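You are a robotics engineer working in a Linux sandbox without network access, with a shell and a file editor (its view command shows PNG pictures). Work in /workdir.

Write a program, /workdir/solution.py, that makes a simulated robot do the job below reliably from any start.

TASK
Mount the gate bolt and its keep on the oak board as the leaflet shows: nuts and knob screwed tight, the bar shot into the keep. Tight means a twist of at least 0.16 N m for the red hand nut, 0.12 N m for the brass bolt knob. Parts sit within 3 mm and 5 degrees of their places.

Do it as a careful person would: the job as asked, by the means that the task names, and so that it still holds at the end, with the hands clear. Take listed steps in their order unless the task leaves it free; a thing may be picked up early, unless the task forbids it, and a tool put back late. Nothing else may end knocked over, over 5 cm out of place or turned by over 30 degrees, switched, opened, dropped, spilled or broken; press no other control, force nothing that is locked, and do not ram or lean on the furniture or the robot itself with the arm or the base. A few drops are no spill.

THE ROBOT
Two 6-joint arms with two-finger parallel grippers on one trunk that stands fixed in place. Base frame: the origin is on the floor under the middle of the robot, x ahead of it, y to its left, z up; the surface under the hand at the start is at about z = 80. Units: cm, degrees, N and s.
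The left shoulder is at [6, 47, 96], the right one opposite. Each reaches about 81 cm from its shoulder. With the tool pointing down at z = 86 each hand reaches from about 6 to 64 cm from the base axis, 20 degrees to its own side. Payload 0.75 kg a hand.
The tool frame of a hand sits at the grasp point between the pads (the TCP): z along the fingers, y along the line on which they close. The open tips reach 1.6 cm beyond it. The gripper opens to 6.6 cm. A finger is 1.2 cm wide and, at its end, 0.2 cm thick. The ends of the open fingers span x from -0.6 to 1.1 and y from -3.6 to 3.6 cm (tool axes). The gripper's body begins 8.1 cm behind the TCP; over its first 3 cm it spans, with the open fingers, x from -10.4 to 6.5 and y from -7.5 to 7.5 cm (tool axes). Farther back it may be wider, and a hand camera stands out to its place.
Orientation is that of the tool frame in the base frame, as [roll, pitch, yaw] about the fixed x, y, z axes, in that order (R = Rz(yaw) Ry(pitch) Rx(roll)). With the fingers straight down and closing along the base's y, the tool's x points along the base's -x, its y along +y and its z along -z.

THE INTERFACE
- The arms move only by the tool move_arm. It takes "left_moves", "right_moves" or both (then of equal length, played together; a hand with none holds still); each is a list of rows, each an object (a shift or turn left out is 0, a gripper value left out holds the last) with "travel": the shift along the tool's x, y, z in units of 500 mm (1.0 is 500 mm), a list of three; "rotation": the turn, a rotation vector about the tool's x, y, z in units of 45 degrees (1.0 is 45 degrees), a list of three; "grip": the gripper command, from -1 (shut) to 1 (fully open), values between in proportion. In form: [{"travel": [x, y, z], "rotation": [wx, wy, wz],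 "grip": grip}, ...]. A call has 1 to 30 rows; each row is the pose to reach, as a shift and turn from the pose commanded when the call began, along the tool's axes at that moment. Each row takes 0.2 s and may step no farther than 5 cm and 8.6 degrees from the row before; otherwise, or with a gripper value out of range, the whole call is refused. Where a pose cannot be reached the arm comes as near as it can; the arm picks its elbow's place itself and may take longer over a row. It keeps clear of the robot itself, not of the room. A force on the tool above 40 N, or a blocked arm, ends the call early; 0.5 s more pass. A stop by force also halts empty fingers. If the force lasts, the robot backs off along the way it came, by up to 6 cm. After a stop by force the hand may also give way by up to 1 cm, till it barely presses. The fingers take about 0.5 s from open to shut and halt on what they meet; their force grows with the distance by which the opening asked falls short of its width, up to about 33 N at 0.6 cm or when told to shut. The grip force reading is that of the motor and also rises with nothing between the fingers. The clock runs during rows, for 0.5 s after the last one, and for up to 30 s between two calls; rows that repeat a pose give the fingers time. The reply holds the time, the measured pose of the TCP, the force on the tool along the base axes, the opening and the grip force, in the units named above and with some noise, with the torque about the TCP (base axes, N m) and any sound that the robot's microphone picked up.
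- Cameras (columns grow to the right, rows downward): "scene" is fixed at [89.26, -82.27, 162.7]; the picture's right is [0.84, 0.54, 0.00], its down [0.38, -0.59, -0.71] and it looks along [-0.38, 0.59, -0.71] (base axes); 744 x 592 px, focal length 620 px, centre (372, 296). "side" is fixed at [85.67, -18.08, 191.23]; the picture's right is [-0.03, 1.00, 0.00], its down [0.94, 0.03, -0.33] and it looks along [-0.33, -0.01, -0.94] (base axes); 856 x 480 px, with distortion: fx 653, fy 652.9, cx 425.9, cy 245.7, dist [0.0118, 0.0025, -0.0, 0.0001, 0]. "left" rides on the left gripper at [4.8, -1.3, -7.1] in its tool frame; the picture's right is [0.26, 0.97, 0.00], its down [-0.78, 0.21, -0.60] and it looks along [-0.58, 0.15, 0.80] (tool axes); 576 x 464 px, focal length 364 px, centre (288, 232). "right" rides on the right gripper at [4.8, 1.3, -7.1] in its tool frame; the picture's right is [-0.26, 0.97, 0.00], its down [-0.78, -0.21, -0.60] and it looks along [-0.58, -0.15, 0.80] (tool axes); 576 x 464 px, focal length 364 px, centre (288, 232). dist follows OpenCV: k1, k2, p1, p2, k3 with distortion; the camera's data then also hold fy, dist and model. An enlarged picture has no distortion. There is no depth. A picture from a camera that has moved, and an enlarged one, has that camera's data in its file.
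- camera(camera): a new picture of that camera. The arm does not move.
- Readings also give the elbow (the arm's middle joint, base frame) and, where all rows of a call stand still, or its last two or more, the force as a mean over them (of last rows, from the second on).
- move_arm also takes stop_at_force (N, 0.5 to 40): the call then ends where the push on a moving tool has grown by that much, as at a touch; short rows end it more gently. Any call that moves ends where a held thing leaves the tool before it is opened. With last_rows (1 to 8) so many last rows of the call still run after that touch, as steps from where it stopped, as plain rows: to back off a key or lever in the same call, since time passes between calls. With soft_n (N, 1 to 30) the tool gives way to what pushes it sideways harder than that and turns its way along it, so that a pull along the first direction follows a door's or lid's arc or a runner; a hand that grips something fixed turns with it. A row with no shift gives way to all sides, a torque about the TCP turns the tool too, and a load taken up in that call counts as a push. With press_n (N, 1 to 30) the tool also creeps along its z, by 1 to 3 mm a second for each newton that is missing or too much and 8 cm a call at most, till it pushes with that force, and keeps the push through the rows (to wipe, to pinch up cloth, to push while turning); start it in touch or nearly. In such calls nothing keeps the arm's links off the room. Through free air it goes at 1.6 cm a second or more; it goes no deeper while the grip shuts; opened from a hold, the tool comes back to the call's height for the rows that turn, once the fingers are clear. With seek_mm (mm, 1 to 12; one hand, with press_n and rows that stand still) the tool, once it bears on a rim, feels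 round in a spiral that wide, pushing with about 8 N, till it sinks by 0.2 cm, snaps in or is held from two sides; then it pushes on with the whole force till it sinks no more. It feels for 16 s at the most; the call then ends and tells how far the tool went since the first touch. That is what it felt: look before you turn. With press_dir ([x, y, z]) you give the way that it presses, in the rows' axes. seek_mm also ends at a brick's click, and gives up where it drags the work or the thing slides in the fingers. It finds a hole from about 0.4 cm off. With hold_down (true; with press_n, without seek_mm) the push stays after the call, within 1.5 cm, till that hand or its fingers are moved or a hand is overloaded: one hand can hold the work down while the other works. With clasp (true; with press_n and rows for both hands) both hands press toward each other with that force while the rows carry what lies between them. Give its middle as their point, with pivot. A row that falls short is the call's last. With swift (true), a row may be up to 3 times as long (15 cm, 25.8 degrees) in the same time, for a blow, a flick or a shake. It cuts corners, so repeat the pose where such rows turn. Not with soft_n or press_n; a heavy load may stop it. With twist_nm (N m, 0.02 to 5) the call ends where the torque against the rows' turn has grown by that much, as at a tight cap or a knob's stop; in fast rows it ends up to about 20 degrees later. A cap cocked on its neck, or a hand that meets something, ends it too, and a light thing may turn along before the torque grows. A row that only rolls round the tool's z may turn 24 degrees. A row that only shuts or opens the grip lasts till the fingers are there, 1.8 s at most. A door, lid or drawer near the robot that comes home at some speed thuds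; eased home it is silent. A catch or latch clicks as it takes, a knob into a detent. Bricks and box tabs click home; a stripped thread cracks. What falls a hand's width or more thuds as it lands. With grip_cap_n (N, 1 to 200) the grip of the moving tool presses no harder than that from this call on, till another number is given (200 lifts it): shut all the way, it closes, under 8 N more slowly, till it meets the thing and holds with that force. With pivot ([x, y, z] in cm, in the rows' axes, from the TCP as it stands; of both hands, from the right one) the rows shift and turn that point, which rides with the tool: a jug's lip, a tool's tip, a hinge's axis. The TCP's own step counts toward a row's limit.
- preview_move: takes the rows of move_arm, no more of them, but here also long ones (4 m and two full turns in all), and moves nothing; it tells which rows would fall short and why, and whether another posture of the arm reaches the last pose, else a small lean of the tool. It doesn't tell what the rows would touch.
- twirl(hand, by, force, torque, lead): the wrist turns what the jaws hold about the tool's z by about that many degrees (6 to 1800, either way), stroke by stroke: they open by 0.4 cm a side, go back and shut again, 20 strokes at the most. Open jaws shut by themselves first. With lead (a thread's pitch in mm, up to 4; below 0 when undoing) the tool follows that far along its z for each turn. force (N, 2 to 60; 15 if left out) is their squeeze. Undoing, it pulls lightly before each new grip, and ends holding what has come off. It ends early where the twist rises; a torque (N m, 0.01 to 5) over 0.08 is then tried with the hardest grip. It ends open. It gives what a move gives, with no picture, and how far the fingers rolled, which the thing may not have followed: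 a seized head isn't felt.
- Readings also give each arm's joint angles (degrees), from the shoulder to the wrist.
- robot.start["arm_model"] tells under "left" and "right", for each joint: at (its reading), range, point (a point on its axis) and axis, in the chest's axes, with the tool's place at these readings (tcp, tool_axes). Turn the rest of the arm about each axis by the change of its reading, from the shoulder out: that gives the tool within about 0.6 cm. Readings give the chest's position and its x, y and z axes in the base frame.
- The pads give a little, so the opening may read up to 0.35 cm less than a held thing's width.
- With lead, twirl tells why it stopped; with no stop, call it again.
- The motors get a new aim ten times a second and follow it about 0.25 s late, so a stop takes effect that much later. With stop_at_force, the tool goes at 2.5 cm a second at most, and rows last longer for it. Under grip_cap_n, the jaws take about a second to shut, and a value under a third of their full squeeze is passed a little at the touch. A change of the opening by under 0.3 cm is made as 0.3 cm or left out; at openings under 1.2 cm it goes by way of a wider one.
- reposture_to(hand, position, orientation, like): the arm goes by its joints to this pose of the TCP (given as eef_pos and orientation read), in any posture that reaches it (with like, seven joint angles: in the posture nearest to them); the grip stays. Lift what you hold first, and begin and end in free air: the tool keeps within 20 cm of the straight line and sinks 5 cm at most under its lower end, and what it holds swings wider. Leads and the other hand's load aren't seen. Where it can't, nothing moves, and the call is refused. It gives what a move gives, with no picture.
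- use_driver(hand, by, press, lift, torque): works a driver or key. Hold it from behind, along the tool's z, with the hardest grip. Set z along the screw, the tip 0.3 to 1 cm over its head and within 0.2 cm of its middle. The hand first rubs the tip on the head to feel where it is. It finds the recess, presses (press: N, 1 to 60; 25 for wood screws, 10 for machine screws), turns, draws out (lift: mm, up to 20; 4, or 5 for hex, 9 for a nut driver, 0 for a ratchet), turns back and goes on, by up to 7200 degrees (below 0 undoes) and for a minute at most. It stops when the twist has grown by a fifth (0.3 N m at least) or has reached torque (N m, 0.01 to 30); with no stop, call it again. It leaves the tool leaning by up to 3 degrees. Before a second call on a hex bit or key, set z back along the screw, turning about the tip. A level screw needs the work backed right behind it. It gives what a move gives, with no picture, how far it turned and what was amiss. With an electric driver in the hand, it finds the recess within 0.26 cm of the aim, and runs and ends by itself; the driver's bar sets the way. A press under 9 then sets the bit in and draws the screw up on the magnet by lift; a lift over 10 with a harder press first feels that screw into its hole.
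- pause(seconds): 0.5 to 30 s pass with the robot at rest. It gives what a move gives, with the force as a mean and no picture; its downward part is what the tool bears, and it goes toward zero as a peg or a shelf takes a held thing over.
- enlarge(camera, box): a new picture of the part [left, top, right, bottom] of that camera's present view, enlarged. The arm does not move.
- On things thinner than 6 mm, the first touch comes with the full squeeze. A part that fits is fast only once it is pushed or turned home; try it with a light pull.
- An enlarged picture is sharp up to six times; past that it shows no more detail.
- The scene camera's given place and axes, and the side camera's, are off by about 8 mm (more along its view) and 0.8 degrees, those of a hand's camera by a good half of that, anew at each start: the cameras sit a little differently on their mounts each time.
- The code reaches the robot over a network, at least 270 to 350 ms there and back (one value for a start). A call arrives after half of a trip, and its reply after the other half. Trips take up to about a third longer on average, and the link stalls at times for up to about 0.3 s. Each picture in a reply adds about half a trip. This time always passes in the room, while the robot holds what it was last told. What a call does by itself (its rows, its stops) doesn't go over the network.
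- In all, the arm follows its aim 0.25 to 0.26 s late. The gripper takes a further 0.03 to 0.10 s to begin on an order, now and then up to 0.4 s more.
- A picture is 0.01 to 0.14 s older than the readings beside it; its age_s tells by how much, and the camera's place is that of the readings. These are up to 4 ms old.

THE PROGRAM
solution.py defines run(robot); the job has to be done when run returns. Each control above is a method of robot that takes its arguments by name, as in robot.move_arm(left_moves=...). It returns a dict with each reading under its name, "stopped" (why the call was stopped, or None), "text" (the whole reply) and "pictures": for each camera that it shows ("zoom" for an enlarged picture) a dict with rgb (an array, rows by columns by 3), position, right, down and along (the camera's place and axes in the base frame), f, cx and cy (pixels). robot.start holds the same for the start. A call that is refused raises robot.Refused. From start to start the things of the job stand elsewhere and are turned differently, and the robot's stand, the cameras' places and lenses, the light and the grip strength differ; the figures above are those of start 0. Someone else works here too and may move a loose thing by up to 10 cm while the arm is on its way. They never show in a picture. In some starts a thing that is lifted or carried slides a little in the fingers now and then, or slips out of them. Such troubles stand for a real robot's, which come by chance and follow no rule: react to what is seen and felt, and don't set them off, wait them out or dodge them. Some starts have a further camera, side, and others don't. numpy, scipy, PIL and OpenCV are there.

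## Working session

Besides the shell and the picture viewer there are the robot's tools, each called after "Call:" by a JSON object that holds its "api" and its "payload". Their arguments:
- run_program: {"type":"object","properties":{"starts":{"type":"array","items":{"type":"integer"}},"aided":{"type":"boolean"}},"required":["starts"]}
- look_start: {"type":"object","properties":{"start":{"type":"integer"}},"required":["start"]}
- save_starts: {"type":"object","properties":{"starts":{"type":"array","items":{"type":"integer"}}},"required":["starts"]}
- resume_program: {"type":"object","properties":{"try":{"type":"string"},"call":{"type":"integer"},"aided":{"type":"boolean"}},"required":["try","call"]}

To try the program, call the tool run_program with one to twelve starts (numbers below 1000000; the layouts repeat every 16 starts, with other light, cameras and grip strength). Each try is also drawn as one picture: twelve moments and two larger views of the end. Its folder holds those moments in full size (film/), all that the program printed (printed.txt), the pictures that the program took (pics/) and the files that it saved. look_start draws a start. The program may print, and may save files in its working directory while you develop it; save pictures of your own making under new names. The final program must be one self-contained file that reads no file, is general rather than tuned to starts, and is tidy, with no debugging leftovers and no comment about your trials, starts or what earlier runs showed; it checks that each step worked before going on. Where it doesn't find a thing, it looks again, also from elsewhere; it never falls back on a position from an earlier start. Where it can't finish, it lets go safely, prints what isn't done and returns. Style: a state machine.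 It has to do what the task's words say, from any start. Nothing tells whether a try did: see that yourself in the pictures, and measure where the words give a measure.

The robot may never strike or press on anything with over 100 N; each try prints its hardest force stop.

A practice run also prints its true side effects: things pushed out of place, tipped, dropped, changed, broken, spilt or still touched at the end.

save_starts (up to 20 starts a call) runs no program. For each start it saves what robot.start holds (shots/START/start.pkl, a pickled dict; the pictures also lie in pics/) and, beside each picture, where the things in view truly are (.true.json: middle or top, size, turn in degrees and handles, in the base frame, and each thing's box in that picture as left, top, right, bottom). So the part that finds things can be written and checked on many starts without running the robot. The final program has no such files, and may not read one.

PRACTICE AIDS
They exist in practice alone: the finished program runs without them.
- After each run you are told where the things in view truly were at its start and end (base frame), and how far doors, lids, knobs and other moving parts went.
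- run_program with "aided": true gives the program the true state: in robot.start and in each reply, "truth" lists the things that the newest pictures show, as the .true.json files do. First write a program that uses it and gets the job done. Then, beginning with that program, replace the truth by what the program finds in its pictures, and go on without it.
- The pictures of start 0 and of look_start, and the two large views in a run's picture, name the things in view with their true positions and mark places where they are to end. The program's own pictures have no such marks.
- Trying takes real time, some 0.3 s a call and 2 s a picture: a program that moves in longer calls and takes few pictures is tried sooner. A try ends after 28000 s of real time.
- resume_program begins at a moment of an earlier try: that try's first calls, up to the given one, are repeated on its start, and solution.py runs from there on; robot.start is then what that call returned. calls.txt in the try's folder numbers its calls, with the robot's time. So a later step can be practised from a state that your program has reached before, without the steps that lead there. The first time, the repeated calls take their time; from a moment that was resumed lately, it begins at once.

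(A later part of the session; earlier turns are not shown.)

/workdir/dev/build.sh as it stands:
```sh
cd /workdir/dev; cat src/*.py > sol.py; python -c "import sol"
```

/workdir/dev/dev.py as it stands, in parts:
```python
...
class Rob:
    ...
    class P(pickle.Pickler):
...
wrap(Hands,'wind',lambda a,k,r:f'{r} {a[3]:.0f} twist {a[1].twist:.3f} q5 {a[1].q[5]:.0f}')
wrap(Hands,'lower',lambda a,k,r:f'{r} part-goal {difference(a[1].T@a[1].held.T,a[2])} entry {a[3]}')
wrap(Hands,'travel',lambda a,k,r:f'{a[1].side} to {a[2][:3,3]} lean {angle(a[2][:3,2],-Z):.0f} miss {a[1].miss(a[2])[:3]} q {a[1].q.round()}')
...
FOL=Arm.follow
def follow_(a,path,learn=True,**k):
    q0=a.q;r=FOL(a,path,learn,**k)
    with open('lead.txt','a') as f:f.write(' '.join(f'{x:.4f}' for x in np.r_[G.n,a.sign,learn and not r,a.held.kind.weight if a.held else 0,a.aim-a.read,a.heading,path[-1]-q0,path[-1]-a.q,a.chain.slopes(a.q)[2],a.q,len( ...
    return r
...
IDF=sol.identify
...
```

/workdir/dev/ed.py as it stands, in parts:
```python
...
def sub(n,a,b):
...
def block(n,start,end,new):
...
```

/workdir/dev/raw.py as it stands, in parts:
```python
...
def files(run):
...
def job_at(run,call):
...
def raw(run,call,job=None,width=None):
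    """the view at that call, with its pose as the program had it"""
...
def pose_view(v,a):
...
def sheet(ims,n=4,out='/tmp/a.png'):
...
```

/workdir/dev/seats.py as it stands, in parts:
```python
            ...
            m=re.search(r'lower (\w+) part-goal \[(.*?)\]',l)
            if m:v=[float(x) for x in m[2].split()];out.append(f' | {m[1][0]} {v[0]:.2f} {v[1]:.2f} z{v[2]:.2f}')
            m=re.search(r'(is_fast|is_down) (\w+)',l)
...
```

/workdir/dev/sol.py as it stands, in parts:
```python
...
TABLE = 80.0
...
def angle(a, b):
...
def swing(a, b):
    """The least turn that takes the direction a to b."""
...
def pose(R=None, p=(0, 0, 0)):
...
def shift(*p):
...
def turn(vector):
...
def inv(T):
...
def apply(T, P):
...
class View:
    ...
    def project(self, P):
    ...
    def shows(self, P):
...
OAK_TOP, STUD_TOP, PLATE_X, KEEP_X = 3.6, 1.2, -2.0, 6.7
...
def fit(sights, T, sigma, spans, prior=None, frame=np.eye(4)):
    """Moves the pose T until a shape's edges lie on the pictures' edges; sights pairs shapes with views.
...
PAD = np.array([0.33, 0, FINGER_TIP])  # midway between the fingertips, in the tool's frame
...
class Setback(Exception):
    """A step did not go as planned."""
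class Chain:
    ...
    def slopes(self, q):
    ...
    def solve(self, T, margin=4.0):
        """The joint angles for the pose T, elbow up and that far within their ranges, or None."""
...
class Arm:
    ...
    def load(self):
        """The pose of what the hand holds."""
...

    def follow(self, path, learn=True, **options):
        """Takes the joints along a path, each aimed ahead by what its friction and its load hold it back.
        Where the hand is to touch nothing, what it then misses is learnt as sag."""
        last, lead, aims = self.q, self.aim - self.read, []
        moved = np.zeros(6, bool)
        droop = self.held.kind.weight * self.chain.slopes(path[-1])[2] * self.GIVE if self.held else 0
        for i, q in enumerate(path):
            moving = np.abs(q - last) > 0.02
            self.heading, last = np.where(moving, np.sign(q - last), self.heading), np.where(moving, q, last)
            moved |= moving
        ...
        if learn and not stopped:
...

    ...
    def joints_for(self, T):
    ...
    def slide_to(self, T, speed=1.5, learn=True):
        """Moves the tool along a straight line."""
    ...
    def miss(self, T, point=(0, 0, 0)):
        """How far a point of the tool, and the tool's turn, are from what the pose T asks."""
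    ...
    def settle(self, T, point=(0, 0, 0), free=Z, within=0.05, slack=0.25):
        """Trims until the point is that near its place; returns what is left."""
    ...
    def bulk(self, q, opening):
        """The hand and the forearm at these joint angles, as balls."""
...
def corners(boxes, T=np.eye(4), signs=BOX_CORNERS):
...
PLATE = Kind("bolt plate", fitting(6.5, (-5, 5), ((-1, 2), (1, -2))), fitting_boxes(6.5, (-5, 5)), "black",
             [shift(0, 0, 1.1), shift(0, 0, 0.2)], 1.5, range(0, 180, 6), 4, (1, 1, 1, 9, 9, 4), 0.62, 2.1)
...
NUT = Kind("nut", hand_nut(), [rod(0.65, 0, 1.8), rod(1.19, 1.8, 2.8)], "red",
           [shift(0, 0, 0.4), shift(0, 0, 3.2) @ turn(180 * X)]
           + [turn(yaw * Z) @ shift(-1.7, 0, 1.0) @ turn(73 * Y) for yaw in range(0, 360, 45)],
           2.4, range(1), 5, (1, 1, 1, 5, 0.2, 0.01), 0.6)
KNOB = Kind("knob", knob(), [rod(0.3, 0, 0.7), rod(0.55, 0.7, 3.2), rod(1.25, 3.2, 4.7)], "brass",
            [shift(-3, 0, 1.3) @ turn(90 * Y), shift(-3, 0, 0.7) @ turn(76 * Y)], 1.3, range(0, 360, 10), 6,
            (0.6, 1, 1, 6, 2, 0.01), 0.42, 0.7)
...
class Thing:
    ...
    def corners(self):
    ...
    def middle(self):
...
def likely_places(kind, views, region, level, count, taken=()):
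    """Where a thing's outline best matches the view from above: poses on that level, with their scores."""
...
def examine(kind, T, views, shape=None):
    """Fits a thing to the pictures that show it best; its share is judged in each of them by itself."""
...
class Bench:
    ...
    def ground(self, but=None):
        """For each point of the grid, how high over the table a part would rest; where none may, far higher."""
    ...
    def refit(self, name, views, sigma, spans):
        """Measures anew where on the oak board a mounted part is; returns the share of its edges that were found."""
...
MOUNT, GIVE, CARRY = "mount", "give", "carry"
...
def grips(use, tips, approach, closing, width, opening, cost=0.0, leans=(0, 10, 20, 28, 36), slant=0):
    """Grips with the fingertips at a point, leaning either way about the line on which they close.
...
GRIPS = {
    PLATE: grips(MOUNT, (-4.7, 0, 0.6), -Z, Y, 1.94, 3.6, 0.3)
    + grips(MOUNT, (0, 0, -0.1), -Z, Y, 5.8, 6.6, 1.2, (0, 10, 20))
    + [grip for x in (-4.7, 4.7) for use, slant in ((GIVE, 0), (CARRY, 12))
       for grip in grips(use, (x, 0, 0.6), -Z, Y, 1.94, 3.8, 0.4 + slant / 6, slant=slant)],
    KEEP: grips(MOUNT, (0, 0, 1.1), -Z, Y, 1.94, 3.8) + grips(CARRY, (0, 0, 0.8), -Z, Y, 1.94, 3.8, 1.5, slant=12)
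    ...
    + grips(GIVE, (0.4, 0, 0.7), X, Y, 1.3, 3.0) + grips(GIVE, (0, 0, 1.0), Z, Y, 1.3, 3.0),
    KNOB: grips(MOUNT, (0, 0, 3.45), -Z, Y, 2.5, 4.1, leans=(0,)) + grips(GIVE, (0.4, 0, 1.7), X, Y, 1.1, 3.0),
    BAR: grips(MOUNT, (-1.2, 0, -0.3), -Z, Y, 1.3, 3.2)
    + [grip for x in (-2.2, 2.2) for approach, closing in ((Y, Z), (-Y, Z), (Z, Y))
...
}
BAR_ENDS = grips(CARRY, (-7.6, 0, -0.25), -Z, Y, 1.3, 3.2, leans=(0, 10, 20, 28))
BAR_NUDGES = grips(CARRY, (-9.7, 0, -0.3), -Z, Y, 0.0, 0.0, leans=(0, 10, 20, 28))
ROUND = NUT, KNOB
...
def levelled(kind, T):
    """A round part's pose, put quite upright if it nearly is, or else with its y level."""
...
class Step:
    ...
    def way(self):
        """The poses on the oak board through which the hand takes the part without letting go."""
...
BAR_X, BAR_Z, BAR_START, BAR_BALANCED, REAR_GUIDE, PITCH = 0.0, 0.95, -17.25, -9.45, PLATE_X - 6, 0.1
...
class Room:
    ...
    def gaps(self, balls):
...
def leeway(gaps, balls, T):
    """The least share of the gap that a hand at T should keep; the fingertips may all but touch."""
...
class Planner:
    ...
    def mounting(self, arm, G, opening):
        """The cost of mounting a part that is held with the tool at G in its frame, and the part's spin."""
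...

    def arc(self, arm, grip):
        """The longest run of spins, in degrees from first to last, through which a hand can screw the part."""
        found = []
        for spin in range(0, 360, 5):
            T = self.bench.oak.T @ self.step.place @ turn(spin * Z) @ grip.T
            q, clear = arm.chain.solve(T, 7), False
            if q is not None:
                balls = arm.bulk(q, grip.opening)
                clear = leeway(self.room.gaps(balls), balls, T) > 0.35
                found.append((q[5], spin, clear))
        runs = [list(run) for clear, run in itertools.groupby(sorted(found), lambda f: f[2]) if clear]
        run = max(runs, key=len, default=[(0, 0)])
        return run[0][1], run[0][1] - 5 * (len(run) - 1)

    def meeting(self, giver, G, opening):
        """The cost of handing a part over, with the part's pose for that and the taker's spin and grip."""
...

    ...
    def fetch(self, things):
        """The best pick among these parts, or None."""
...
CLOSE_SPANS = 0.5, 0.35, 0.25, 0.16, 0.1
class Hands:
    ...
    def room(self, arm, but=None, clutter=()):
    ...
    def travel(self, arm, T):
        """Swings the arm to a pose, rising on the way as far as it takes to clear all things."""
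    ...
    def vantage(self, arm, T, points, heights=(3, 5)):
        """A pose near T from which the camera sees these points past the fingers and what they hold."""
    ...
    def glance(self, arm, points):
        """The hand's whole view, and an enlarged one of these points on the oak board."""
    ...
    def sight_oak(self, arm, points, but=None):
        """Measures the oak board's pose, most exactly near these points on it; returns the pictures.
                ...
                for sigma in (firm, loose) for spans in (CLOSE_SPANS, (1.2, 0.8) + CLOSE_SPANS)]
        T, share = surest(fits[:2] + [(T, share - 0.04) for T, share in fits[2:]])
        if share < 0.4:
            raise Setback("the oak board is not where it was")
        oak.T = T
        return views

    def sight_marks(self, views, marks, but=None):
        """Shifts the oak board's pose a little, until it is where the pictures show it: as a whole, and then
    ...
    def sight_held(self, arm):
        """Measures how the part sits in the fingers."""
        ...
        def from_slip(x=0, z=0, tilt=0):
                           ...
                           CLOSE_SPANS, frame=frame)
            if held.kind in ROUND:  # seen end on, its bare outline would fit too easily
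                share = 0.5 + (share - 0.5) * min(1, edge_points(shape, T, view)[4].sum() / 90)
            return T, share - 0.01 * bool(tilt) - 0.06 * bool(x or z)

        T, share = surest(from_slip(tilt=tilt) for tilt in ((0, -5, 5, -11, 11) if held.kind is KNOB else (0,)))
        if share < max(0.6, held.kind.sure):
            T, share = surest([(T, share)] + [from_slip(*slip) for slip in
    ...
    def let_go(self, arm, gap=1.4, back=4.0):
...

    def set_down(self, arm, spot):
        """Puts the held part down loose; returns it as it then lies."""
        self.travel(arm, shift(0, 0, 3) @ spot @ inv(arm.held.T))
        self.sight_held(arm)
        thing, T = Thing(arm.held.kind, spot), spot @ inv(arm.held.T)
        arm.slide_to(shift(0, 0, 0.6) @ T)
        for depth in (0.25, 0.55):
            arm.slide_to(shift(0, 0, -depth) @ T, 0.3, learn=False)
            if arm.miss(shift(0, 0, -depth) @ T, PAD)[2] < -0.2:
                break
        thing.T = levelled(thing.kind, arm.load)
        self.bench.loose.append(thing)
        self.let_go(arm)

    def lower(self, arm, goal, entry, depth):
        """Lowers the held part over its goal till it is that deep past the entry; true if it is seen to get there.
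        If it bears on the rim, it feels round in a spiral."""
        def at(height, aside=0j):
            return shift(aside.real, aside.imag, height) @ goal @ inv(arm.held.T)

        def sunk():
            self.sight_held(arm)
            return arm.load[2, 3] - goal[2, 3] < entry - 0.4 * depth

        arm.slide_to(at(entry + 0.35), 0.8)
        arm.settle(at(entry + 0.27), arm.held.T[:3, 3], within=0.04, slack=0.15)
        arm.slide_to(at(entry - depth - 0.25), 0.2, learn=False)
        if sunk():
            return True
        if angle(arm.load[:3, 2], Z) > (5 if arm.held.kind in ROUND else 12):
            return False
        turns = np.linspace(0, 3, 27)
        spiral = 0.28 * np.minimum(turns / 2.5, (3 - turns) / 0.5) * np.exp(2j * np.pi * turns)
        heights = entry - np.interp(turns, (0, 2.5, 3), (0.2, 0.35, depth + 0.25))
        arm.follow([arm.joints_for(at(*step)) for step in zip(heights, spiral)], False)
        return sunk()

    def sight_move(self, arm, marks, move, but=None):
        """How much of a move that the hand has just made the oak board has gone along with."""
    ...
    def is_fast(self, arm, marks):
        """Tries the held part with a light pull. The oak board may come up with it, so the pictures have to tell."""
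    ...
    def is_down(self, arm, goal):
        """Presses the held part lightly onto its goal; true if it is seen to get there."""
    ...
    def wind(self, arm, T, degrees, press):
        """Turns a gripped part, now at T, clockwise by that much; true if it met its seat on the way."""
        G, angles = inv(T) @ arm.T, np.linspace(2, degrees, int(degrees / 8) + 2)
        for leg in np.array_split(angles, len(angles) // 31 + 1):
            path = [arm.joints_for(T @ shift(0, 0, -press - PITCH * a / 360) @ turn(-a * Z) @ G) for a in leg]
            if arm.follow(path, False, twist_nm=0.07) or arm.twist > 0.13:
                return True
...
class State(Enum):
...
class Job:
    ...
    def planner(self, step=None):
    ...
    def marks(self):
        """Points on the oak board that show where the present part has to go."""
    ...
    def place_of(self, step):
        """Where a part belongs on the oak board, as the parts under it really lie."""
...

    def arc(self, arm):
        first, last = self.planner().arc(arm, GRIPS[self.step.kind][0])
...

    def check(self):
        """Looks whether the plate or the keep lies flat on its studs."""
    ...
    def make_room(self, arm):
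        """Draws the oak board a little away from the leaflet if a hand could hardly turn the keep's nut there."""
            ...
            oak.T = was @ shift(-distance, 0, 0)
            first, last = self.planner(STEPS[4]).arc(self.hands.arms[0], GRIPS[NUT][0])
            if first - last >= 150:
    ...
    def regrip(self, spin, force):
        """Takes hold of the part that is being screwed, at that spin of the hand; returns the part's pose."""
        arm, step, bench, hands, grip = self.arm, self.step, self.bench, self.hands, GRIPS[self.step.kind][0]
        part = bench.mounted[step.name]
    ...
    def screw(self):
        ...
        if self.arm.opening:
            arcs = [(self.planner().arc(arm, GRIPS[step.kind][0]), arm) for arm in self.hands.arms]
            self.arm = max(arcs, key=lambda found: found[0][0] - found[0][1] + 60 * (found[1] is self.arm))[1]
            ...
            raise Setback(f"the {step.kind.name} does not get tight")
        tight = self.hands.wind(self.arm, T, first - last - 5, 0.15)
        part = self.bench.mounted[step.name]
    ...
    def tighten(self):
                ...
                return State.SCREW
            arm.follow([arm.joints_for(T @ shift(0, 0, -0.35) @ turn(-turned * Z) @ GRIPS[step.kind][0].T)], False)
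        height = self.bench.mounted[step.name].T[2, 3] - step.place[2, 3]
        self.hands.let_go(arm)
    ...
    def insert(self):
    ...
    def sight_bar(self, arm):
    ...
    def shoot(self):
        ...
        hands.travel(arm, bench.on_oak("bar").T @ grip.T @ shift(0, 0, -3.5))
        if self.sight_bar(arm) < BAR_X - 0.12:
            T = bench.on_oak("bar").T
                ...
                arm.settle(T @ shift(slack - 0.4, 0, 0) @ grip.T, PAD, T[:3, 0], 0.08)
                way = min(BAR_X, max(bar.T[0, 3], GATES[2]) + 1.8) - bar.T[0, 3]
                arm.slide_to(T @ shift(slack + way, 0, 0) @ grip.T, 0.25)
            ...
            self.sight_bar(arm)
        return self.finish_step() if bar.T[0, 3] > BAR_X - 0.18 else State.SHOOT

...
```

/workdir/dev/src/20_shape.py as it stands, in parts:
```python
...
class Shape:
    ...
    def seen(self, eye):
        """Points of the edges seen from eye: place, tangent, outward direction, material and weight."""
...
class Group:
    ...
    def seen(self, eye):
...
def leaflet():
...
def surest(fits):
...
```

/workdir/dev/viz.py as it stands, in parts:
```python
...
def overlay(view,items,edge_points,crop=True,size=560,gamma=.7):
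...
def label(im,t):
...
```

```bash
cd /workdir; python dev/ed.py <<'E'
sub(30,'''    def follow(self, path, learn=True, **options):
        """Takes the joints along a path, each aimed ahead by what its friction and its load hold it back.
        Where the hand is to touch nothing, what it then misses is learnt as sag."""
        last, lead, aims = self.q, self.aim - self.read, []
        moved = np.zeros(6, bool)
        droop = self.held.kind.weight * self.chain.slopes(path[-1])[2] * self.GIVE if self.held else 0
''','''    def follow(self, path, learn=True, press=0.0, **options):
        """Takes the joints along a path, each aimed ahead by what its friction and its load hold it back.
        Where the hand is to touch nothing, what it then misses is learnt as sag. Where it bears on something,
        it can press straight down by so many newtons; a deeper aim alone would also push it outward."""
        last, lead, aims = self.q, self.aim - self.read, []
        moved = self.GIVE * press > 0
        droop = ((self.held.kind.weight if self.held else 0) - press) * self.chain.slopes(path[-1])[2] * self.GIVE
''')
sub(60,'''    KNOB: grips(MOUNT, (0, 0, 3.45), -Z, Y, 2.5, 4.1, leans=(0,)) + grips(GIVE, (0.4, 0, 1.7), X, Y, 1.1, 3.0),
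''','''    KNOB: grips(MOUNT, (0, 0, 3.45), -Z, Y, 2.5, 4.1, leans=(7,))[:1]  # leaning so that the camera sees the shank
    + grips(GIVE, (0.4, 0, 1.7), X, Y, 1.1, 3.0),
''')
sub(60,'''BAR_ENDS = grips(''','''SCREWING = {NUT: GRIPS[NUT][0], KNOB: grips(MOUNT, (0, 0, 3.45), -Z, Y, 2.5, 4.1, leans=(0,))[0]}
BAR_ENDS = grips(''')
block(60,'''    def arc(self, arm, grip):''','''    def meeting(self''','''    def arc(self, arm, grip):
        """The longest run of spins, in degrees from first to last, through which a hand can screw the part."""
        def roll(spin):
            T = self.bench.oak.T @ self.step.place @ turn(spin * Z) @ grip.T
            q = arm.chain.solve(T, 7)
            balls = None if q is None else arm.bulk(q, grip.opening)
            return q[5] if q is not None and leeway(self.room.gaps(balls), balls, T) > 0.35 else np.nan

        rolls = [roll(-5 * i) for i in range(72)]
        goes_on = np.diff(rolls + rolls) > 0
        runs = [list(run) for free, run in itertools.groupby(range(len(goes_on)), goes_on.__getitem__) if free]
        run = max(runs, key=len, default=[0])
        return -5 * run[0], -5 * (run[-1] + 1)

''')
sub(70,'''        T, share = surest(from_slip(tilt=tilt) for tilt in ((0, -5, 5, -11, 11) if held.kind is KNOB else (0,)))
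''','''        T, share = surest(from_slip(tilt=tilt) for tilt in (range(-24, 25, 6) if held.kind is KNOB else [0]))
''')
sub(70,".sum() / 90)",".sum() / 80)")
sub(70,'''            if held.kind in ROUND:  # seen end on''','''            if held.kind is KNOB:  # seen end on''')
sub(70,'''        T, share = surest(fits[:2] + [(T, share - 0.04) for T, share in fits[2:]])
''','''        T, share = surest(fits[:2] + [(T, share - 0.04) for T, share in fits[2:]])
        if share < 0.5:
            starts = [oak.T @ frame @ shift(x, y, 0) @ turn(yaw * Z) @ inv(frame)
                      for x, y in ((0, 0), (1.2, 0), (-1.2, 0), (0, 1.2), (0, -1.2)) for yaw in (0, -9, 9)]
            T, share = surest([(T, share)] + [fit(sights, start, loose, (1.2, 0.8) + CLOSE_SPANS, frame=frame)
                                              for start in starts])
''')
block(70,'''    def set_down(self''','''    def sight_move(self''','''    def set_down(self, arm, spot):
        """Puts the held part down loose, feeling for the ground."""
        self.travel(arm, shift(0, 0, 3) @ spot @ inv(arm.held.T))
        with contextlib.suppress(Setback):
            self.sight_held(arm)
        T = spot @ inv(arm.held.T)
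        arm.slide_to(shift(0, 0, 0.6) @ T)
        for depth in (0.25, 0.55):
            arm.slide_to(shift(0, 0, -depth) @ T, 0.3, learn=False)
            if arm.miss(shift(0, 0, -depth) @ T, PAD)[2] < -0.2:
                break
        self.bench.loose.append(Thing(arm.held.kind, levelled(arm.held.kind, arm.load)))
        self.let_go(arm)

    def lower(self, arm, goal, entry, depth):
        """Lowers the held part over its goal till it is that deep past the entry; returns how far past the entry
        it is then seen. If it bears on the rim, it feels round in a spiral."""
        def at(height, aside=0j):
            return shift(aside.real, aside.imag, height) @ goal @ inv(arm.held.T)

        def sunk():
            self.sight_held(arm)
            return entry + goal[2, 3] - arm.load[2, 3]

        arm.slide_to(at(entry + 0.35), 0.8)
        arm.settle(at(entry + 0.25), arm.held.T[:3, 3], within=0.04, slack=0.12)
        arm.slide_to(at(entry - depth), 0.2, learn=False)
        arm.follow([arm.joints_for(at(entry - depth))] * 3, False, press=2.0)
        past = sunk()
        if past > 0.4 * depth or past < -0.4 or angle(arm.load[:3, 2], Z) > (8 if arm.held.kind in ROUND else 12):
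            return past
        turns = np.linspace(0, 3, 27)
        spiral = min(0.28, 1.5 * depth) * np.minimum(turns / 2.5, (3 - turns) / 0.5) * np.exp(2j * np.pi * turns)
        heights = entry - past - np.interp(turns, (0, 2.5, 3), (0.05, 0.1, depth))
        arm.follow([arm.joints_for(at(*step)) for step in zip(heights, spiral)], False, press=1.5)
        return sunk()

''')
sub(70,'''        """Turns a gripped part, now at T, clockwise by that much; true if it met its seat on the way."""''','''        """Turns a gripped part, now at T, clockwise by that much, pressing on it; true if it met its seat."""''')
sub(70,'''shift(0, 0, -press - PITCH * a / 360) @ turn(-a * Z) @ G) for a in leg]
            if arm.follow(path, False, twist_nm=0.07)''','''shift(0, 0, -0.05 - PITCH * a / 360) @ turn(-a * Z) @ G) for a in leg]
            if arm.follow(path, False, press, twist_nm=0.07)''')
block(80,'''    def arc(self, arm):''','''    def check(self):''','''    def arc(self, arm, grip=None):
        first, last = self.planner().arc(arm, grip or SCREWING[self.step.kind])
        if first - last < 30:
            raise Setback("there is no room to turn the hand")
        return first, last

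    def first_stroke(self, arm):
        """The spin at which the held part meets its place, and by how much it is then screwed."""
        G = inv(arm.held.T)
        if not self.step.thread:
            return self.planner().mounting(arm, G, arm.grip.opening)[1], 0
        if angle(G[:3, 2], -Z) > 22:
            raise Setback(f"the {self.step.kind.name} has tipped in the fingers")
        first, last = self.arc(arm, replace(arm.grip, T=G))
        stroke = min(first - last - 8, 360 if angle(G[:3, 2], -Z) < 4 else 110)
        return turn((first + last + stroke) / 2 * Z), stroke

    def seat(self):
        arm, step, bench, hands = self.arm, self.step, self.bench, self.hands
        depth = step.entry - step.thread if step.thread else 0.5
        for aside in (0 * X, 0 * X, 0.15 * X, -0.15 * X, 0.15 * Y, -0.15 * Y):
            spin, stroke = self.first_stroke(arm)
            T = bench.oak.T @ self.place_of(step) @ spin @ inv(arm.held.T)
            hands.travel(arm, hands.vantage(arm, T, apply(bench.oak.T, self.marks())))
            views = hands.sight_oak(arm, self.marks())
            if step.kind is KNOB:
                bench.refit("bar", views, (0.3, 0.05, 0.01, 0.01, 0.01, 0.2), CLOSE_SPANS[1:])
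            hands.sight_marks(views, self.marks())
            arm.slide_to(bench.oak.T @ self.place_of(step) @ shift(0, 0, step.entry + 0.8) @ spin @ inv(arm.held.T))
            hands.sight_held(arm)
            hands.sight_marks(hands.glance(arm, self.marks()), self.marks())
            goal = bench.oak.T @ self.place_of(step) @ shift(aside) @ spin
            past = hands.lower(arm, goal, step.entry, depth)
            if self.start_thread(goal, past - depth, stroke) if stroke else past > 0.2 and hands.is_down(arm, goal):
                break
            arm.slide_to(shift(0, 0, goal[2, 3] + step.entry + 1 - arm.load[2, 3]) @ arm.T, 0.5, learn=False)
        else:
            raise Setback(f"the {step.kind.name} does not go on")
        if step.thread:
            bench.mounted[step.name] = Thing(step.kind, self.place_of(step) @ shift(0, 0, step.thread - PITCH))
            arm.held = None
            if angle(arm.T[:3, 2], -Z) > 4:
                hands.let_go(arm)
            return State.SCREW
        if step.kind is PLATE:
            self.make_room(arm)
        hands.let_go(arm, 1.0)
        return State.CHECK

    def start_thread(self, goal, deeper, stroke):
        """Turns the held part if it stands where its thread begins, or that much deeper; true if the thread took."""
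        arm, T = self.arm, self.arm.load
        if not -0.2 < deeper < 0.4 or np.linalg.norm((T - goal)[:2, 3]) > 0.4 or angle(T[:3, 2], Z) > 9:
            return False
        self.hands.wind(arm, pose(swing(T[:3, 2], Z) @ T[:3, :3], T[:3, 3]), stroke, 2.5)
        return self.hands.is_fast(arm, self.marks())

''')
sub(80,"self.hands.arms[0], GRIPS[NUT][0])","self.hands.arms[0], SCREWING[NUT])")
sub(80,"self.hands, GRIPS[self.step.kind][0]","self.hands, SCREWING[self.step.kind]")
sub(80,"self.planner().arc(arm, GRIPS[step.kind][0]), arm)","self.planner().arc(arm, SCREWING[step.kind]), arm)")
sub(80,"first - last - 5, 0.15)","first - last - 5, 1.5)")
sub(80,'''            arm.follow([arm.joints_for(T @ shift(0, 0, -0.35) @ turn(-turned * Z) @ GRIPS[step.kind][0].T)], False)
''','''            arm.follow([arm.joints_for(T @ shift(0, 0, -0.1) @ turn(-turned * Z) @ SCREWING[step.kind].T)], False, 4.0)
''')
sub(80,"if self.sight_bar(arm) < BAR_X - 0.12:","if self.sight_bar(arm) < BAR_X - 0.5:")
sub(80,"way = min(BAR_X, max(","way = min(BAR_X + 0.1, max(")
sub(80,"bar.T[0, 3] > BAR_X - 0.18 else","bar.T[0, 3] > BAR_X - 0.55 else")
sub('dev/dev.py',"def follow_(a,path,learn=True,**k):\n    q0=a.q;r=FOL(a,path,learn,**k)","def follow_(a,path,learn=True,*x,**k):\n    q0=a.q;r=FOL(a,path,learn,*x,**k)")
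sub('dev/dev.py',"f'{r} part-goal","f'{r if r==\"FAIL\" else round(r,2)} part-goal")
sub('dev/seats.py',"lower (\\w+) part","lower (\\S+) part")
sub('dev/seats.py'," | {m[1][0]} {v[0]"," | {v[0]")
E
grep -n "GRIPS\[.*\]\[0\]" dev/src/*.py
```

```text
edited
dev/src/60_plan.py:44:SCREWING = {NUT: GRIPS[NUT][0], KNOB: grips(MOUNT, (0, 0, 3.45), -Z, Y, 2.5, 4.1, leans=(0,))[0]}
```

```bash
cd /workdir; python dev/ed.py <<'E'
sub(80,"if not -0.2 < deeper < 0.4","if not -0.3 < deeper < 0.4")
block(60,'''GRIPS = {''','''SCREWING =''','''FAR = 0, 10, 20, 28, 36, 45
GRIPS = {
    PLATE: grips(MOUNT, (-4.7, 0, 0.6), -Z, Y, 1.94, 3.6, 0.3)
    + grips(MOUNT, (0, 0, -0.1), -Z, Y, 5.8, 6.6, 1.2, (0, 10, 20))
    + [grip for x in (-4.7, 4.7) for use, slant in ((GIVE, 0), (CARRY, 12))
       for grip in grips(use, (x, 0, 0.6), -Z, Y, 1.94, 3.8, 0.4 + slant / 6, FAR, slant)]
    + [grip for x in (-5, 5) for grip in grips(CARRY, (x, 0, 1.0), -Z, X, 2.0, 3.8, 6, FAR[2:], 8)],
    KEEP: grips(MOUNT, (0, 0, 1.1), -Z, Y, 1.94, 3.8) + grips(CARRY, (0, 0, 0.8), -Z, Y, 1.94, 3.8, 1.5, FAR, 12)
    + grips(CARRY, (0, 0, -0.05), -Z, X, 3.0, 4.6, 2.0) + grips(CARRY, (0, 0, 1.0), -Z, X, 2.0, 3.8, 6, FAR[2:], 8),
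    NUT: grips(MOUNT, (0, 0, 2.1), -Z, Y, 2.38, 4.0, leans=(0,))
    + grips(CARRY, (0, 0, 1.9), -Z, Y, 2.38, 4.0, 0.3, FAR[1:])
    + grips(GIVE, (0.4, 0, 0.7), X, Y, 1.3, 3.0, 0, FAR) + grips(GIVE, (0, 0, 1.0), Z, Y, 1.3, 3.0, 0, FAR),
    KNOB: grips(MOUNT, (0, 0, 3.45), -Z, Y, 2.5, 4.1, leans=(7,))[:1]  # leaning so that the camera sees the shank
    + grips(GIVE, (0.4, 0, 1.7), X, Y, 1.1, 3.0, 0, FAR) + grips(GIVE, (0, 0, 2.0), Z, Y, 1.1, 3.0, 1.0),
    BAR: grips(MOUNT, (-1.2, 0, -0.3), -Z, Y, 1.3, 3.2)
    + [grip for x in (-2.2, 2.2) for approach, closing in ((Y, Z), (-Y, Z), (Z, Y))
       for grip in grips(GIVE, x * X + 0.35 * approach, approach, closing, 1.3, 3.2, leans=(0, 14, 28))]
    + [grip for x in (-4, 0, 4) for approach, closing in ((Y, Z), (-Y, Z), (Z, Y), (-Z, Y))
       for opening, cost, leans, slant in ((3.4, 2 + abs(x) / 2, (0, 20, 34), 12), (2.3, 12, (0, 44), 19))
       for grip in grips(CARRY, x * X + 0.35 * approach, approach, closing, 1.3, opening, cost, leans, slant)],
}
''')
sub(60,"return T[2, 2] < -0.7 and abs(T[2, 1]) < 0.36","return T[2, 2] < -0.62 and abs(T[2, 1]) < 0.36")
sub(30,"q[2] > 2.5 * margin else","q[2] > 2 * margin else")
E
cat > dev/fetchtest.py <<'E'
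import sys;sys.path.insert(0,'/workdir/dev')
from raw import *
G.f=open('/dev/null','w')
for run,call in(('037_start52',95),('037_start57',621)):
    j=job_at(run,call);pl=j.planner();th=[t for t in j.bench.loose if t.kind is j.step.kind][0]
    t=time.time();p=pl.fetch([th]);print(run,p and (p.arm.side,p.grip.use,round(p.cost,1),p.grip.width,p.grip.opening,round(angle((th.T@p.T)[:3,2],-Z)),p.spot is not None and p.spot[:3,3]),time.time()-t)
E
python dev/fetchtest.py
```

```text
edited
037_start52 ('left', 'carry', np.float64(15.4), 2.0, 3.8, 28, array([39.  , -4.  , 81.75])) 1.9087238311767578
037_start57 ('left', 'carry', np.float64(31.0), 1.3, 2.3, 19, array([30.  ,  0.  , 81.55])) 5.817615032196045
```

```bash
cd /workdir; cat > dev/knobfind.py <<'E'
import sys;sys.path.insert(0,'/workdir/dev')
from raw import *
import dev,re
G.f=open('/dev/null','w')
def survey_views(run,end):
    job=job_at(run,end);fs=files(run);views=[]
    cs=sorted(c for c in fs if end-48<c<=end and 'zoom' not in fs[c] and 'scene' not in fs[c])
    start=max(int(m[1]) for l in open(f'/workdir/runs/{run}/trace.txt') if (m:=re.match(r'\[(\d+) \d+s\] ===== (SURVEY|CALIB)',l)) and int(m[1])<end)
    for c in cs:
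        if c>start:
            a=job.hands.arms['left' in fs[c]];v=raw(run,c,job);a.width=6.6;views.append(pose_view(v,a))
    return job,views
if __name__=='__main__':
  ims=[]
  for a in sys.argv[1:]:
    run,end=a.split(':');run='037_start'+run;job,views=survey_views(run,int(end));B=job.bench
    region=(B.front-3,-50),(70,54);out=[]
    for level,reg,taken in((TABLE,region,B.oak.boxes+B.leaflet.boxes),(TABLE+OAK_TOP,(B.oak.corners[:,:2].min(0)-4,B.oak.corners[:,:2].max(0)+4),[])):
        for place,score in likely_places(KNOB,views,reg,level,4,taken):
            T,share=dev.IDF(KNOB,[place@r for r in KNOB.rests],views);out.append((share,score,level,T))
    print(a,len(views),' | '.join(f'{s:.2f} {sc:.2f} {Thing(KNOB,T).middle.round(1)} {T[2,2]:.1f}' for s,sc,l,T in sorted(out,key=lambda o:-o[0])[:3]))
    T=max(out,key=lambda o:o[0])[3];P=corners(KNOB.boxes,T)
    v=max(views,key=lambda v:v.shows(P).mean()**2/np.linalg.norm(P.mean(0)-v.T[:3,3]))
    ims.append(label(overlay(v,[(KNOB.shape,T)],edge_points,size=300),a))
  sheet(ims,5)
E
grep -h "survey missed" runs/037_start5[01]/trace.txt | cut -c1-40 | tr '\n' ' '; for s in 49 54 56 57 58; do grep -h "survey missed" runs/037_start$s/trace.txt | head -1 | cut -c1-10; done; python dev/knobfind.py 50:934 50:979 49:783 52:48 52:95 57:621 51:881 51:1037
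```

```text
[48 76s] survey missed ['bar'] oak [ 45. [662 1356s] survey missed [] oak [42.57  [934 1893s] survey missed ['knob'] oak [ [977 1989s] survey missed [] oak [42.39  [48 76s] survey missed [] oak [ 39.51 -2 [881 1712s] survey missed [] oak [ 41.57 [1037 1998s] survey missed [] oak [ 42.1 [1256 2408s] survey missed [] oak [ 40.9 [1303 2511s] survey missed [] oak [ 41.5 [48 74s] s
[48 78s] s
[48 76s] s
[48 76s] s
[48 77s] s
50:934 18 0.35 0.38 [35.9 39.2 81.6] 0.2 | 0.33 0.37 [ 37.2 -10.7  84.2] 0.2 | 0.30 0.43 [46.1 26.2 81.1] -0.1
50:979 18 0.46 0.44 [44.7  2.1 82.4] -0.0 | 0.38 0.46 [ 36.6 -10.4  85.2] 0.2 | 0.37 0.42 [42.6  2.5 84.1] 0.1
49:783 18 0.53 0.68 [ 26.9 -15.8  81.1] 0.1 | 0.42 0.36 [ 33.9 -32.6  83.8] -0.1 | 0.38 0.34 [ 34.9 -24.   85.5] 0.1
52:48 22 0.57 0.81 [ 32.4 -13.3  81.6] 0.0 | 0.43 0.45 [51.5 14.5 81.4] 0.0 | 0.36 0.31 [ 46.1 -35.9  84.6] 0.2
52:95 18 0.60 0.74 [ 32.6 -13.2  81.5] 0.1 | 0.37 0.42 [36.8 45.6 80.1] -0.1 | 0.36 0.49 [38.5 19.4 80.4] 0.1
57:621 18 0.61 0.81 [22.8  8.6 81.5] 0.1 | 0.42 0.48 [24.3 10.9 77.4] 0.2 | 0.39 0.35 [ 31.4 -22.3  83.8] 0.2
51:881 18 0.55 0.61 [47.2  6.4 80.8] -0.0 | 0.43 0.43 [45.7  7.8 81. ] 0.2 | 0.40 0.41 [ 42.  -14.3  83.2] 0.1
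51:1037 18 0.56 0.62 [48.1  6.4 80.7] -0.0 | 0.44 0.46 [46.7  7.7 80.5] -0.1 | 0.34 0.39 [ 44.4 -30.7  84.1] -0.0
```

View /tmp/a.png

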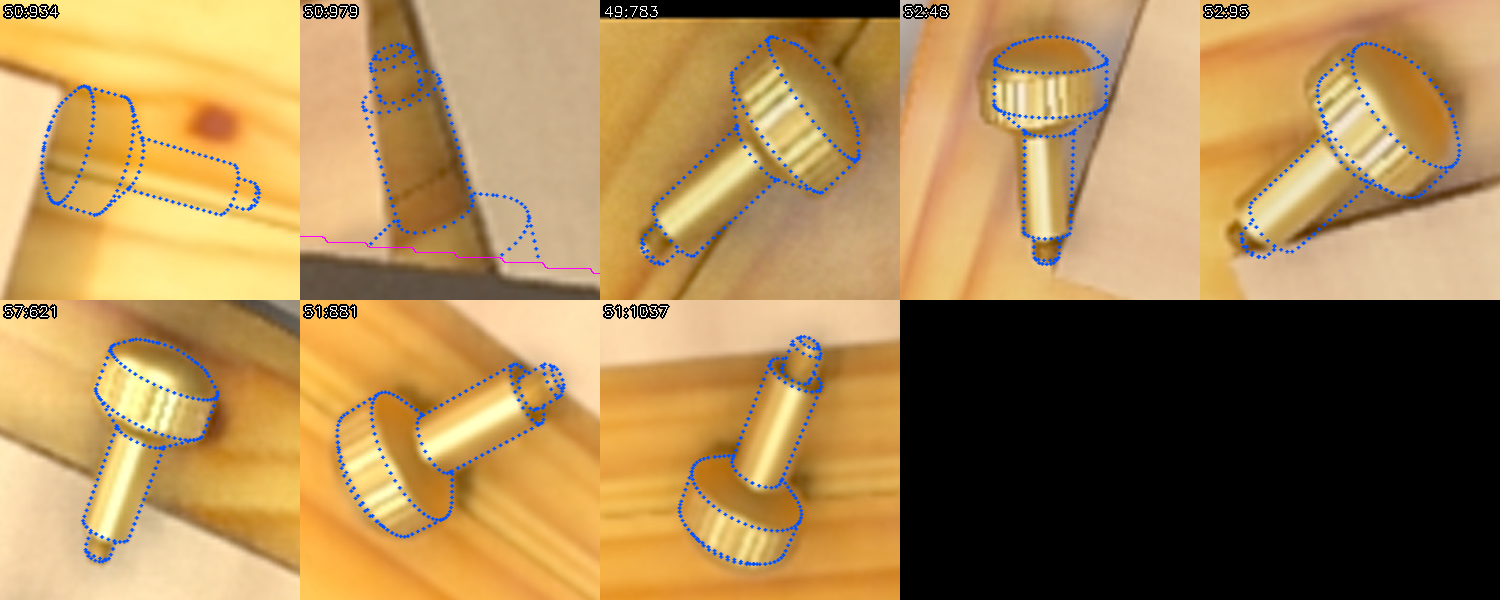

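```bash
cd /workdir; python - <<'E'
import sys;sys.path.insert(0,'/workdir/dev')
from knobfind import *
job,views=survey_views('037_start50',934);P=corners([box((46,-21,80),(53,-14,85))])
vs=sorted(views,key=lambda v:-v.shows(P).mean()**2/np.linalg.norm(P.mean(0)-v.T[:3,3]))[:4];ims=[]
for v in vs:
    c=np.clip(v.project(P.mean(0)),60,v.size-60).astype(int);ims.append(cv2.resize(v.rgb[c[1]-60:c[1]+60,c[0]-60:c[0]+60],(300,300),interpolation=cv2.INTER_CUBIC))
sheet(ims,4,'/tmp/b.png')
E
```

```text
(no output)
```

View /tmp/b.png

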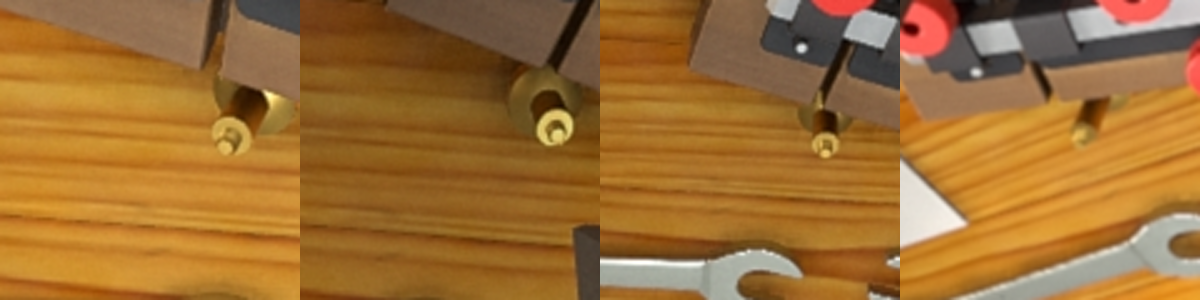

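```bash
cd /workdir; ls -d runs/*/snap | sed 's/runs.//;s/.snap//' | tr '\n' ' '; sed -i "s/run='037_start'+run;/run=run if '_' in run else '037_start'+run;/" dev/knobfind.py; python dev/knobfind.py 49:48 50:48 51:48 54:48 56:48 57:48 58:48 50:662 49:587 51:1256 51:1303
```

```text
017_start32 017_start36 017_start39 017_start44 018_start32 019_start32 020_start32 021_start32 022_start32 022_start39 023_start32 023_start33 023_start37 023_start39 024_start32 024_start33 024_start37 024_start39 025_start32 025_start33 025_start37 025_start39 028_start32 030_start32 030_start33 030_start37 030_start39 031_start32 032_start32 033_start32 034_start32 035_start32 036_start32 037_start49 037_start50 037_start51 037_start52 037_start54 037_start56 037_start57 037_start58 49:48 22 0.55 0.45 [ 27.3 -15.7  81.4] 0.2 | 0.53 0.68 [ 27.3 -15.7  81.2] 0.1 | 0.35 0.45 [25.9  7.1 81.2] 0.0
50:48 22 0.57 0.58 [31.4  4.3 81.8] 0.2 | 0.33 0.34 [ 45.8 -16.1  84.3] 0.1 | 0.33 0.31 [ 39.4 -12.8  83.8] 0.1
51:48 22 0.38 0.50 [38.9 20.1 80.6] 0.3 | 0.37 0.57 [47.3  6.4 81.3] -0.0 | 0.35 0.49 [44.  19.8 78.9] -0.0
54:48 22 0.58 0.60 [55.9  9.9 80.9] 0.0 | 0.38 0.45 [44.6 20.5 80.6] 0.1 | 0.35 0.54 [44.5 20.1 80.8] -0.2
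56:48 22 0.57 0.66 [36.8 -2.2 82.4] 0.1 | 0.31 0.47 [40.4 -2.9 76.9] -0.3 | 0.30 0.41 [35.2 50.4 80.6] -0.0
57:48 22 0.64 0.85 [22.8  8.7 81.6] 0.0 | 0.42 0.47 [24.8  9.3 81.8] 0.3 | 0.37 0.52 [23.5  7.  79.7] -0.1
58:48 22 0.43 0.56 [44.3  9.  80.9] 0.1 | 0.34 0.40 [27.8 34.  79.8] -0.1 | 0.34 0.43 [ 19.9 -47.6  82. ] -0.1
50:662 18 0.59 0.57 [31.   4.6 81.6] 0.1 | 0.35 0.42 [45.8  2.1 84.3] 0.2 | 0.32 0.48 [38.2  1.1 80.2] -0.1
49:587 18 0.48 0.69 [ 26.8 -15.7  80.9] 0.1 | 0.38 0.37 [ 32.6 -33.2  84.2] 0.1 | 0.34 0.52 [26.8  6.5 81.7] 0.2
51:1256 18 0.50 0.53 [ 39.5 -26.   86.1] 0.5 | 0.46 0.41 [ 67.6 -22.   81.5] -0.0 | 0.45 0.41 [61.6 11.9 81.7] -0.0
51:1303 18 0.57 0.59 [ 40.2 -27.   86. ] 0.6 | 0.42 0.40 [ 38.3 -26.4  86.1] 0.2 | 0.40 0.41 [ 43.4 -30.8  84.2] 0.4
```

```bash
cd /workdir; cat > dev/firsttest.py <<'E'
import sys;sys.path.insert(0,'/workdir/dev')
from raw import *
import dev,re
G.f=open('/dev/null','w');ims=[]
for f in sorted(glob.glob('/workdir/runs/037*/trace.txt')):
  run=f.split('/')[-2]
  for l in open(f):
    m=re.match(r'\[(\d+) \d+s\] identify knob share ([\d.]+)',l)
    if m:
        c=int(m[1]);job=job_at(run,c-1);a=job.arm;v=raw(run,c,job);a.width=6.6 if a.opening>5 else a.opening;pose_view(v,a);T0=job.choice.thing.T
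        T,s=examine(KNOB,T0,[v])
        mid=T0@shift(0,0,3)
        starts=[mid@shift(0,y,z)@turn(yaw*X)@shift(0,0,-3) for y,z,yaw in[(0,0,0),(.6,0,0),(-.6,0,0),(0,.7,0),(0,-.7,0),(0,0,12),(0,0,-12)]]
        R=[examine(KNOB,S,[v]) for S in starts];T2,s2=surest(R)
        print(run[-2:],c,m[2],f'{s:.2f}',Thing(KNOB,T).middle,'multi',[round(float(r[1]),2) for r in R],Thing(KNOB,T2).middle,round(T2[2,2],2))
        ims.append(label(overlay(v,[(KNOB.shape,T2)],edge_points,size=300),f'{run[-2:]} {c}'))
sheet(ims,5)
E
python dev/firsttest.py
```

```text
49 827 0.34 0.36 [ 26.73 -15.73  80.34] multi [0.36, 0.33, 0.32, 0.31, 0.36, 0.35, 0.34] [ 26.73 -15.72  80.37] 0.08
49 874 0.34 0.36 [ 26.44 -15.03  80.33] multi [0.36, 0.35, 0.36, 0.35, 0.25, 0.35, 0.33] [ 26.44 -15.03  80.33] 0.08
49 921 0.45 0.43 [ 27.3  -15.59  80.75] multi [0.43, 0.43, 0.41, 0.43, 0.4, 0.43, 0.43] [ 27.3  -15.6   80.73] 0.21
49 943 0.46 0.57 [32.35  0.3  81.55] multi [0.57, 0.58, 0.28, 0.35, 0.57, 0.57, 0.27] [32.35  0.3  81.56] 0.18
49 945 0.53 0.60 [32.33  0.24 81.76] multi [0.6, 0.61, 0.61, 0.6, 0.45, 0.6, 0.6] [32.34  0.24 81.75] 0.23
50 822 0.53 0.54 [31.12  4.52 81.11] multi [0.54, 0.54, 0.54, 0.54, 0.39, 0.54, 0.54] [31.12  4.52 81.1 ] 0.01
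50 979 0.27 0.20 [ 37.75 -10.11  84.77] multi [0.2, 0.23, 0.14, 0.17, 0.21, 0.16, 0.18] [37.56 -9.92 85.31] 0.04
51 1130 0.56 0.58 [47.68  6.5  81.28] multi [0.58, 0.58, 0.58, 0.58, 0.58, 0.58, 0.58] [47.68  6.5  81.28] -0.05
51 1258 0.28 0.30 [60.8  11.94 82.93] multi [0.3, 0.33, 0.29, 0.3, 0.33, 0.33, 0.25] [61.18 11.95 82.62] -0.06
51 1305 0.69 0.60 [ 39.81 -27.14  86.46] multi [0.6, 0.33, 0.6, 0.3, 0.6, 0.29, 0.6] [ 39.81 -27.14  86.46] 0.62
51 1307 0.59 0.59 [ 39.75 -27.13  86.19] multi [0.59, 0.59, 0.59, 0.39, 0.59, 0.59, 0.59] [ 39.75 -27.13  86.18] 0.66
54 720 0.67 0.69 [55.49  9.75 81.68] multi [0.69, 0.69, 0.69, 0.69, 0.29, 0.69, 0.69] [55.49  9.76 81.68] 0.11
54 737 0.61 0.61 [44.45 13.78 81.54] multi [0.61, 0.33, 0.34, 0.33, 0.61, 0.33, 0.33] [44.45 13.78 81.54] 0.17
54 739 0.59 0.62 [44.38 13.77 81.77] multi [0.62, 0.62, 0.62, 0.62, 0.62, 0.62, 0.62] [44.38 13.77 81.78] 0.2
58 800 0.55 0.59 [43.84  8.67 80.85] multi [0.59, 0.59, 0.21, 0.38, 0.59, 0.59, 0.3] [43.84  8.67 80.85] -0.04
58 859 0.56 0.58 [40.97  7.41 81.13] multi [0.58, 0.58, 0.58, 0.58, 0.32, 0.58, 0.58] [40.97  7.41 81.13] -0.18
```

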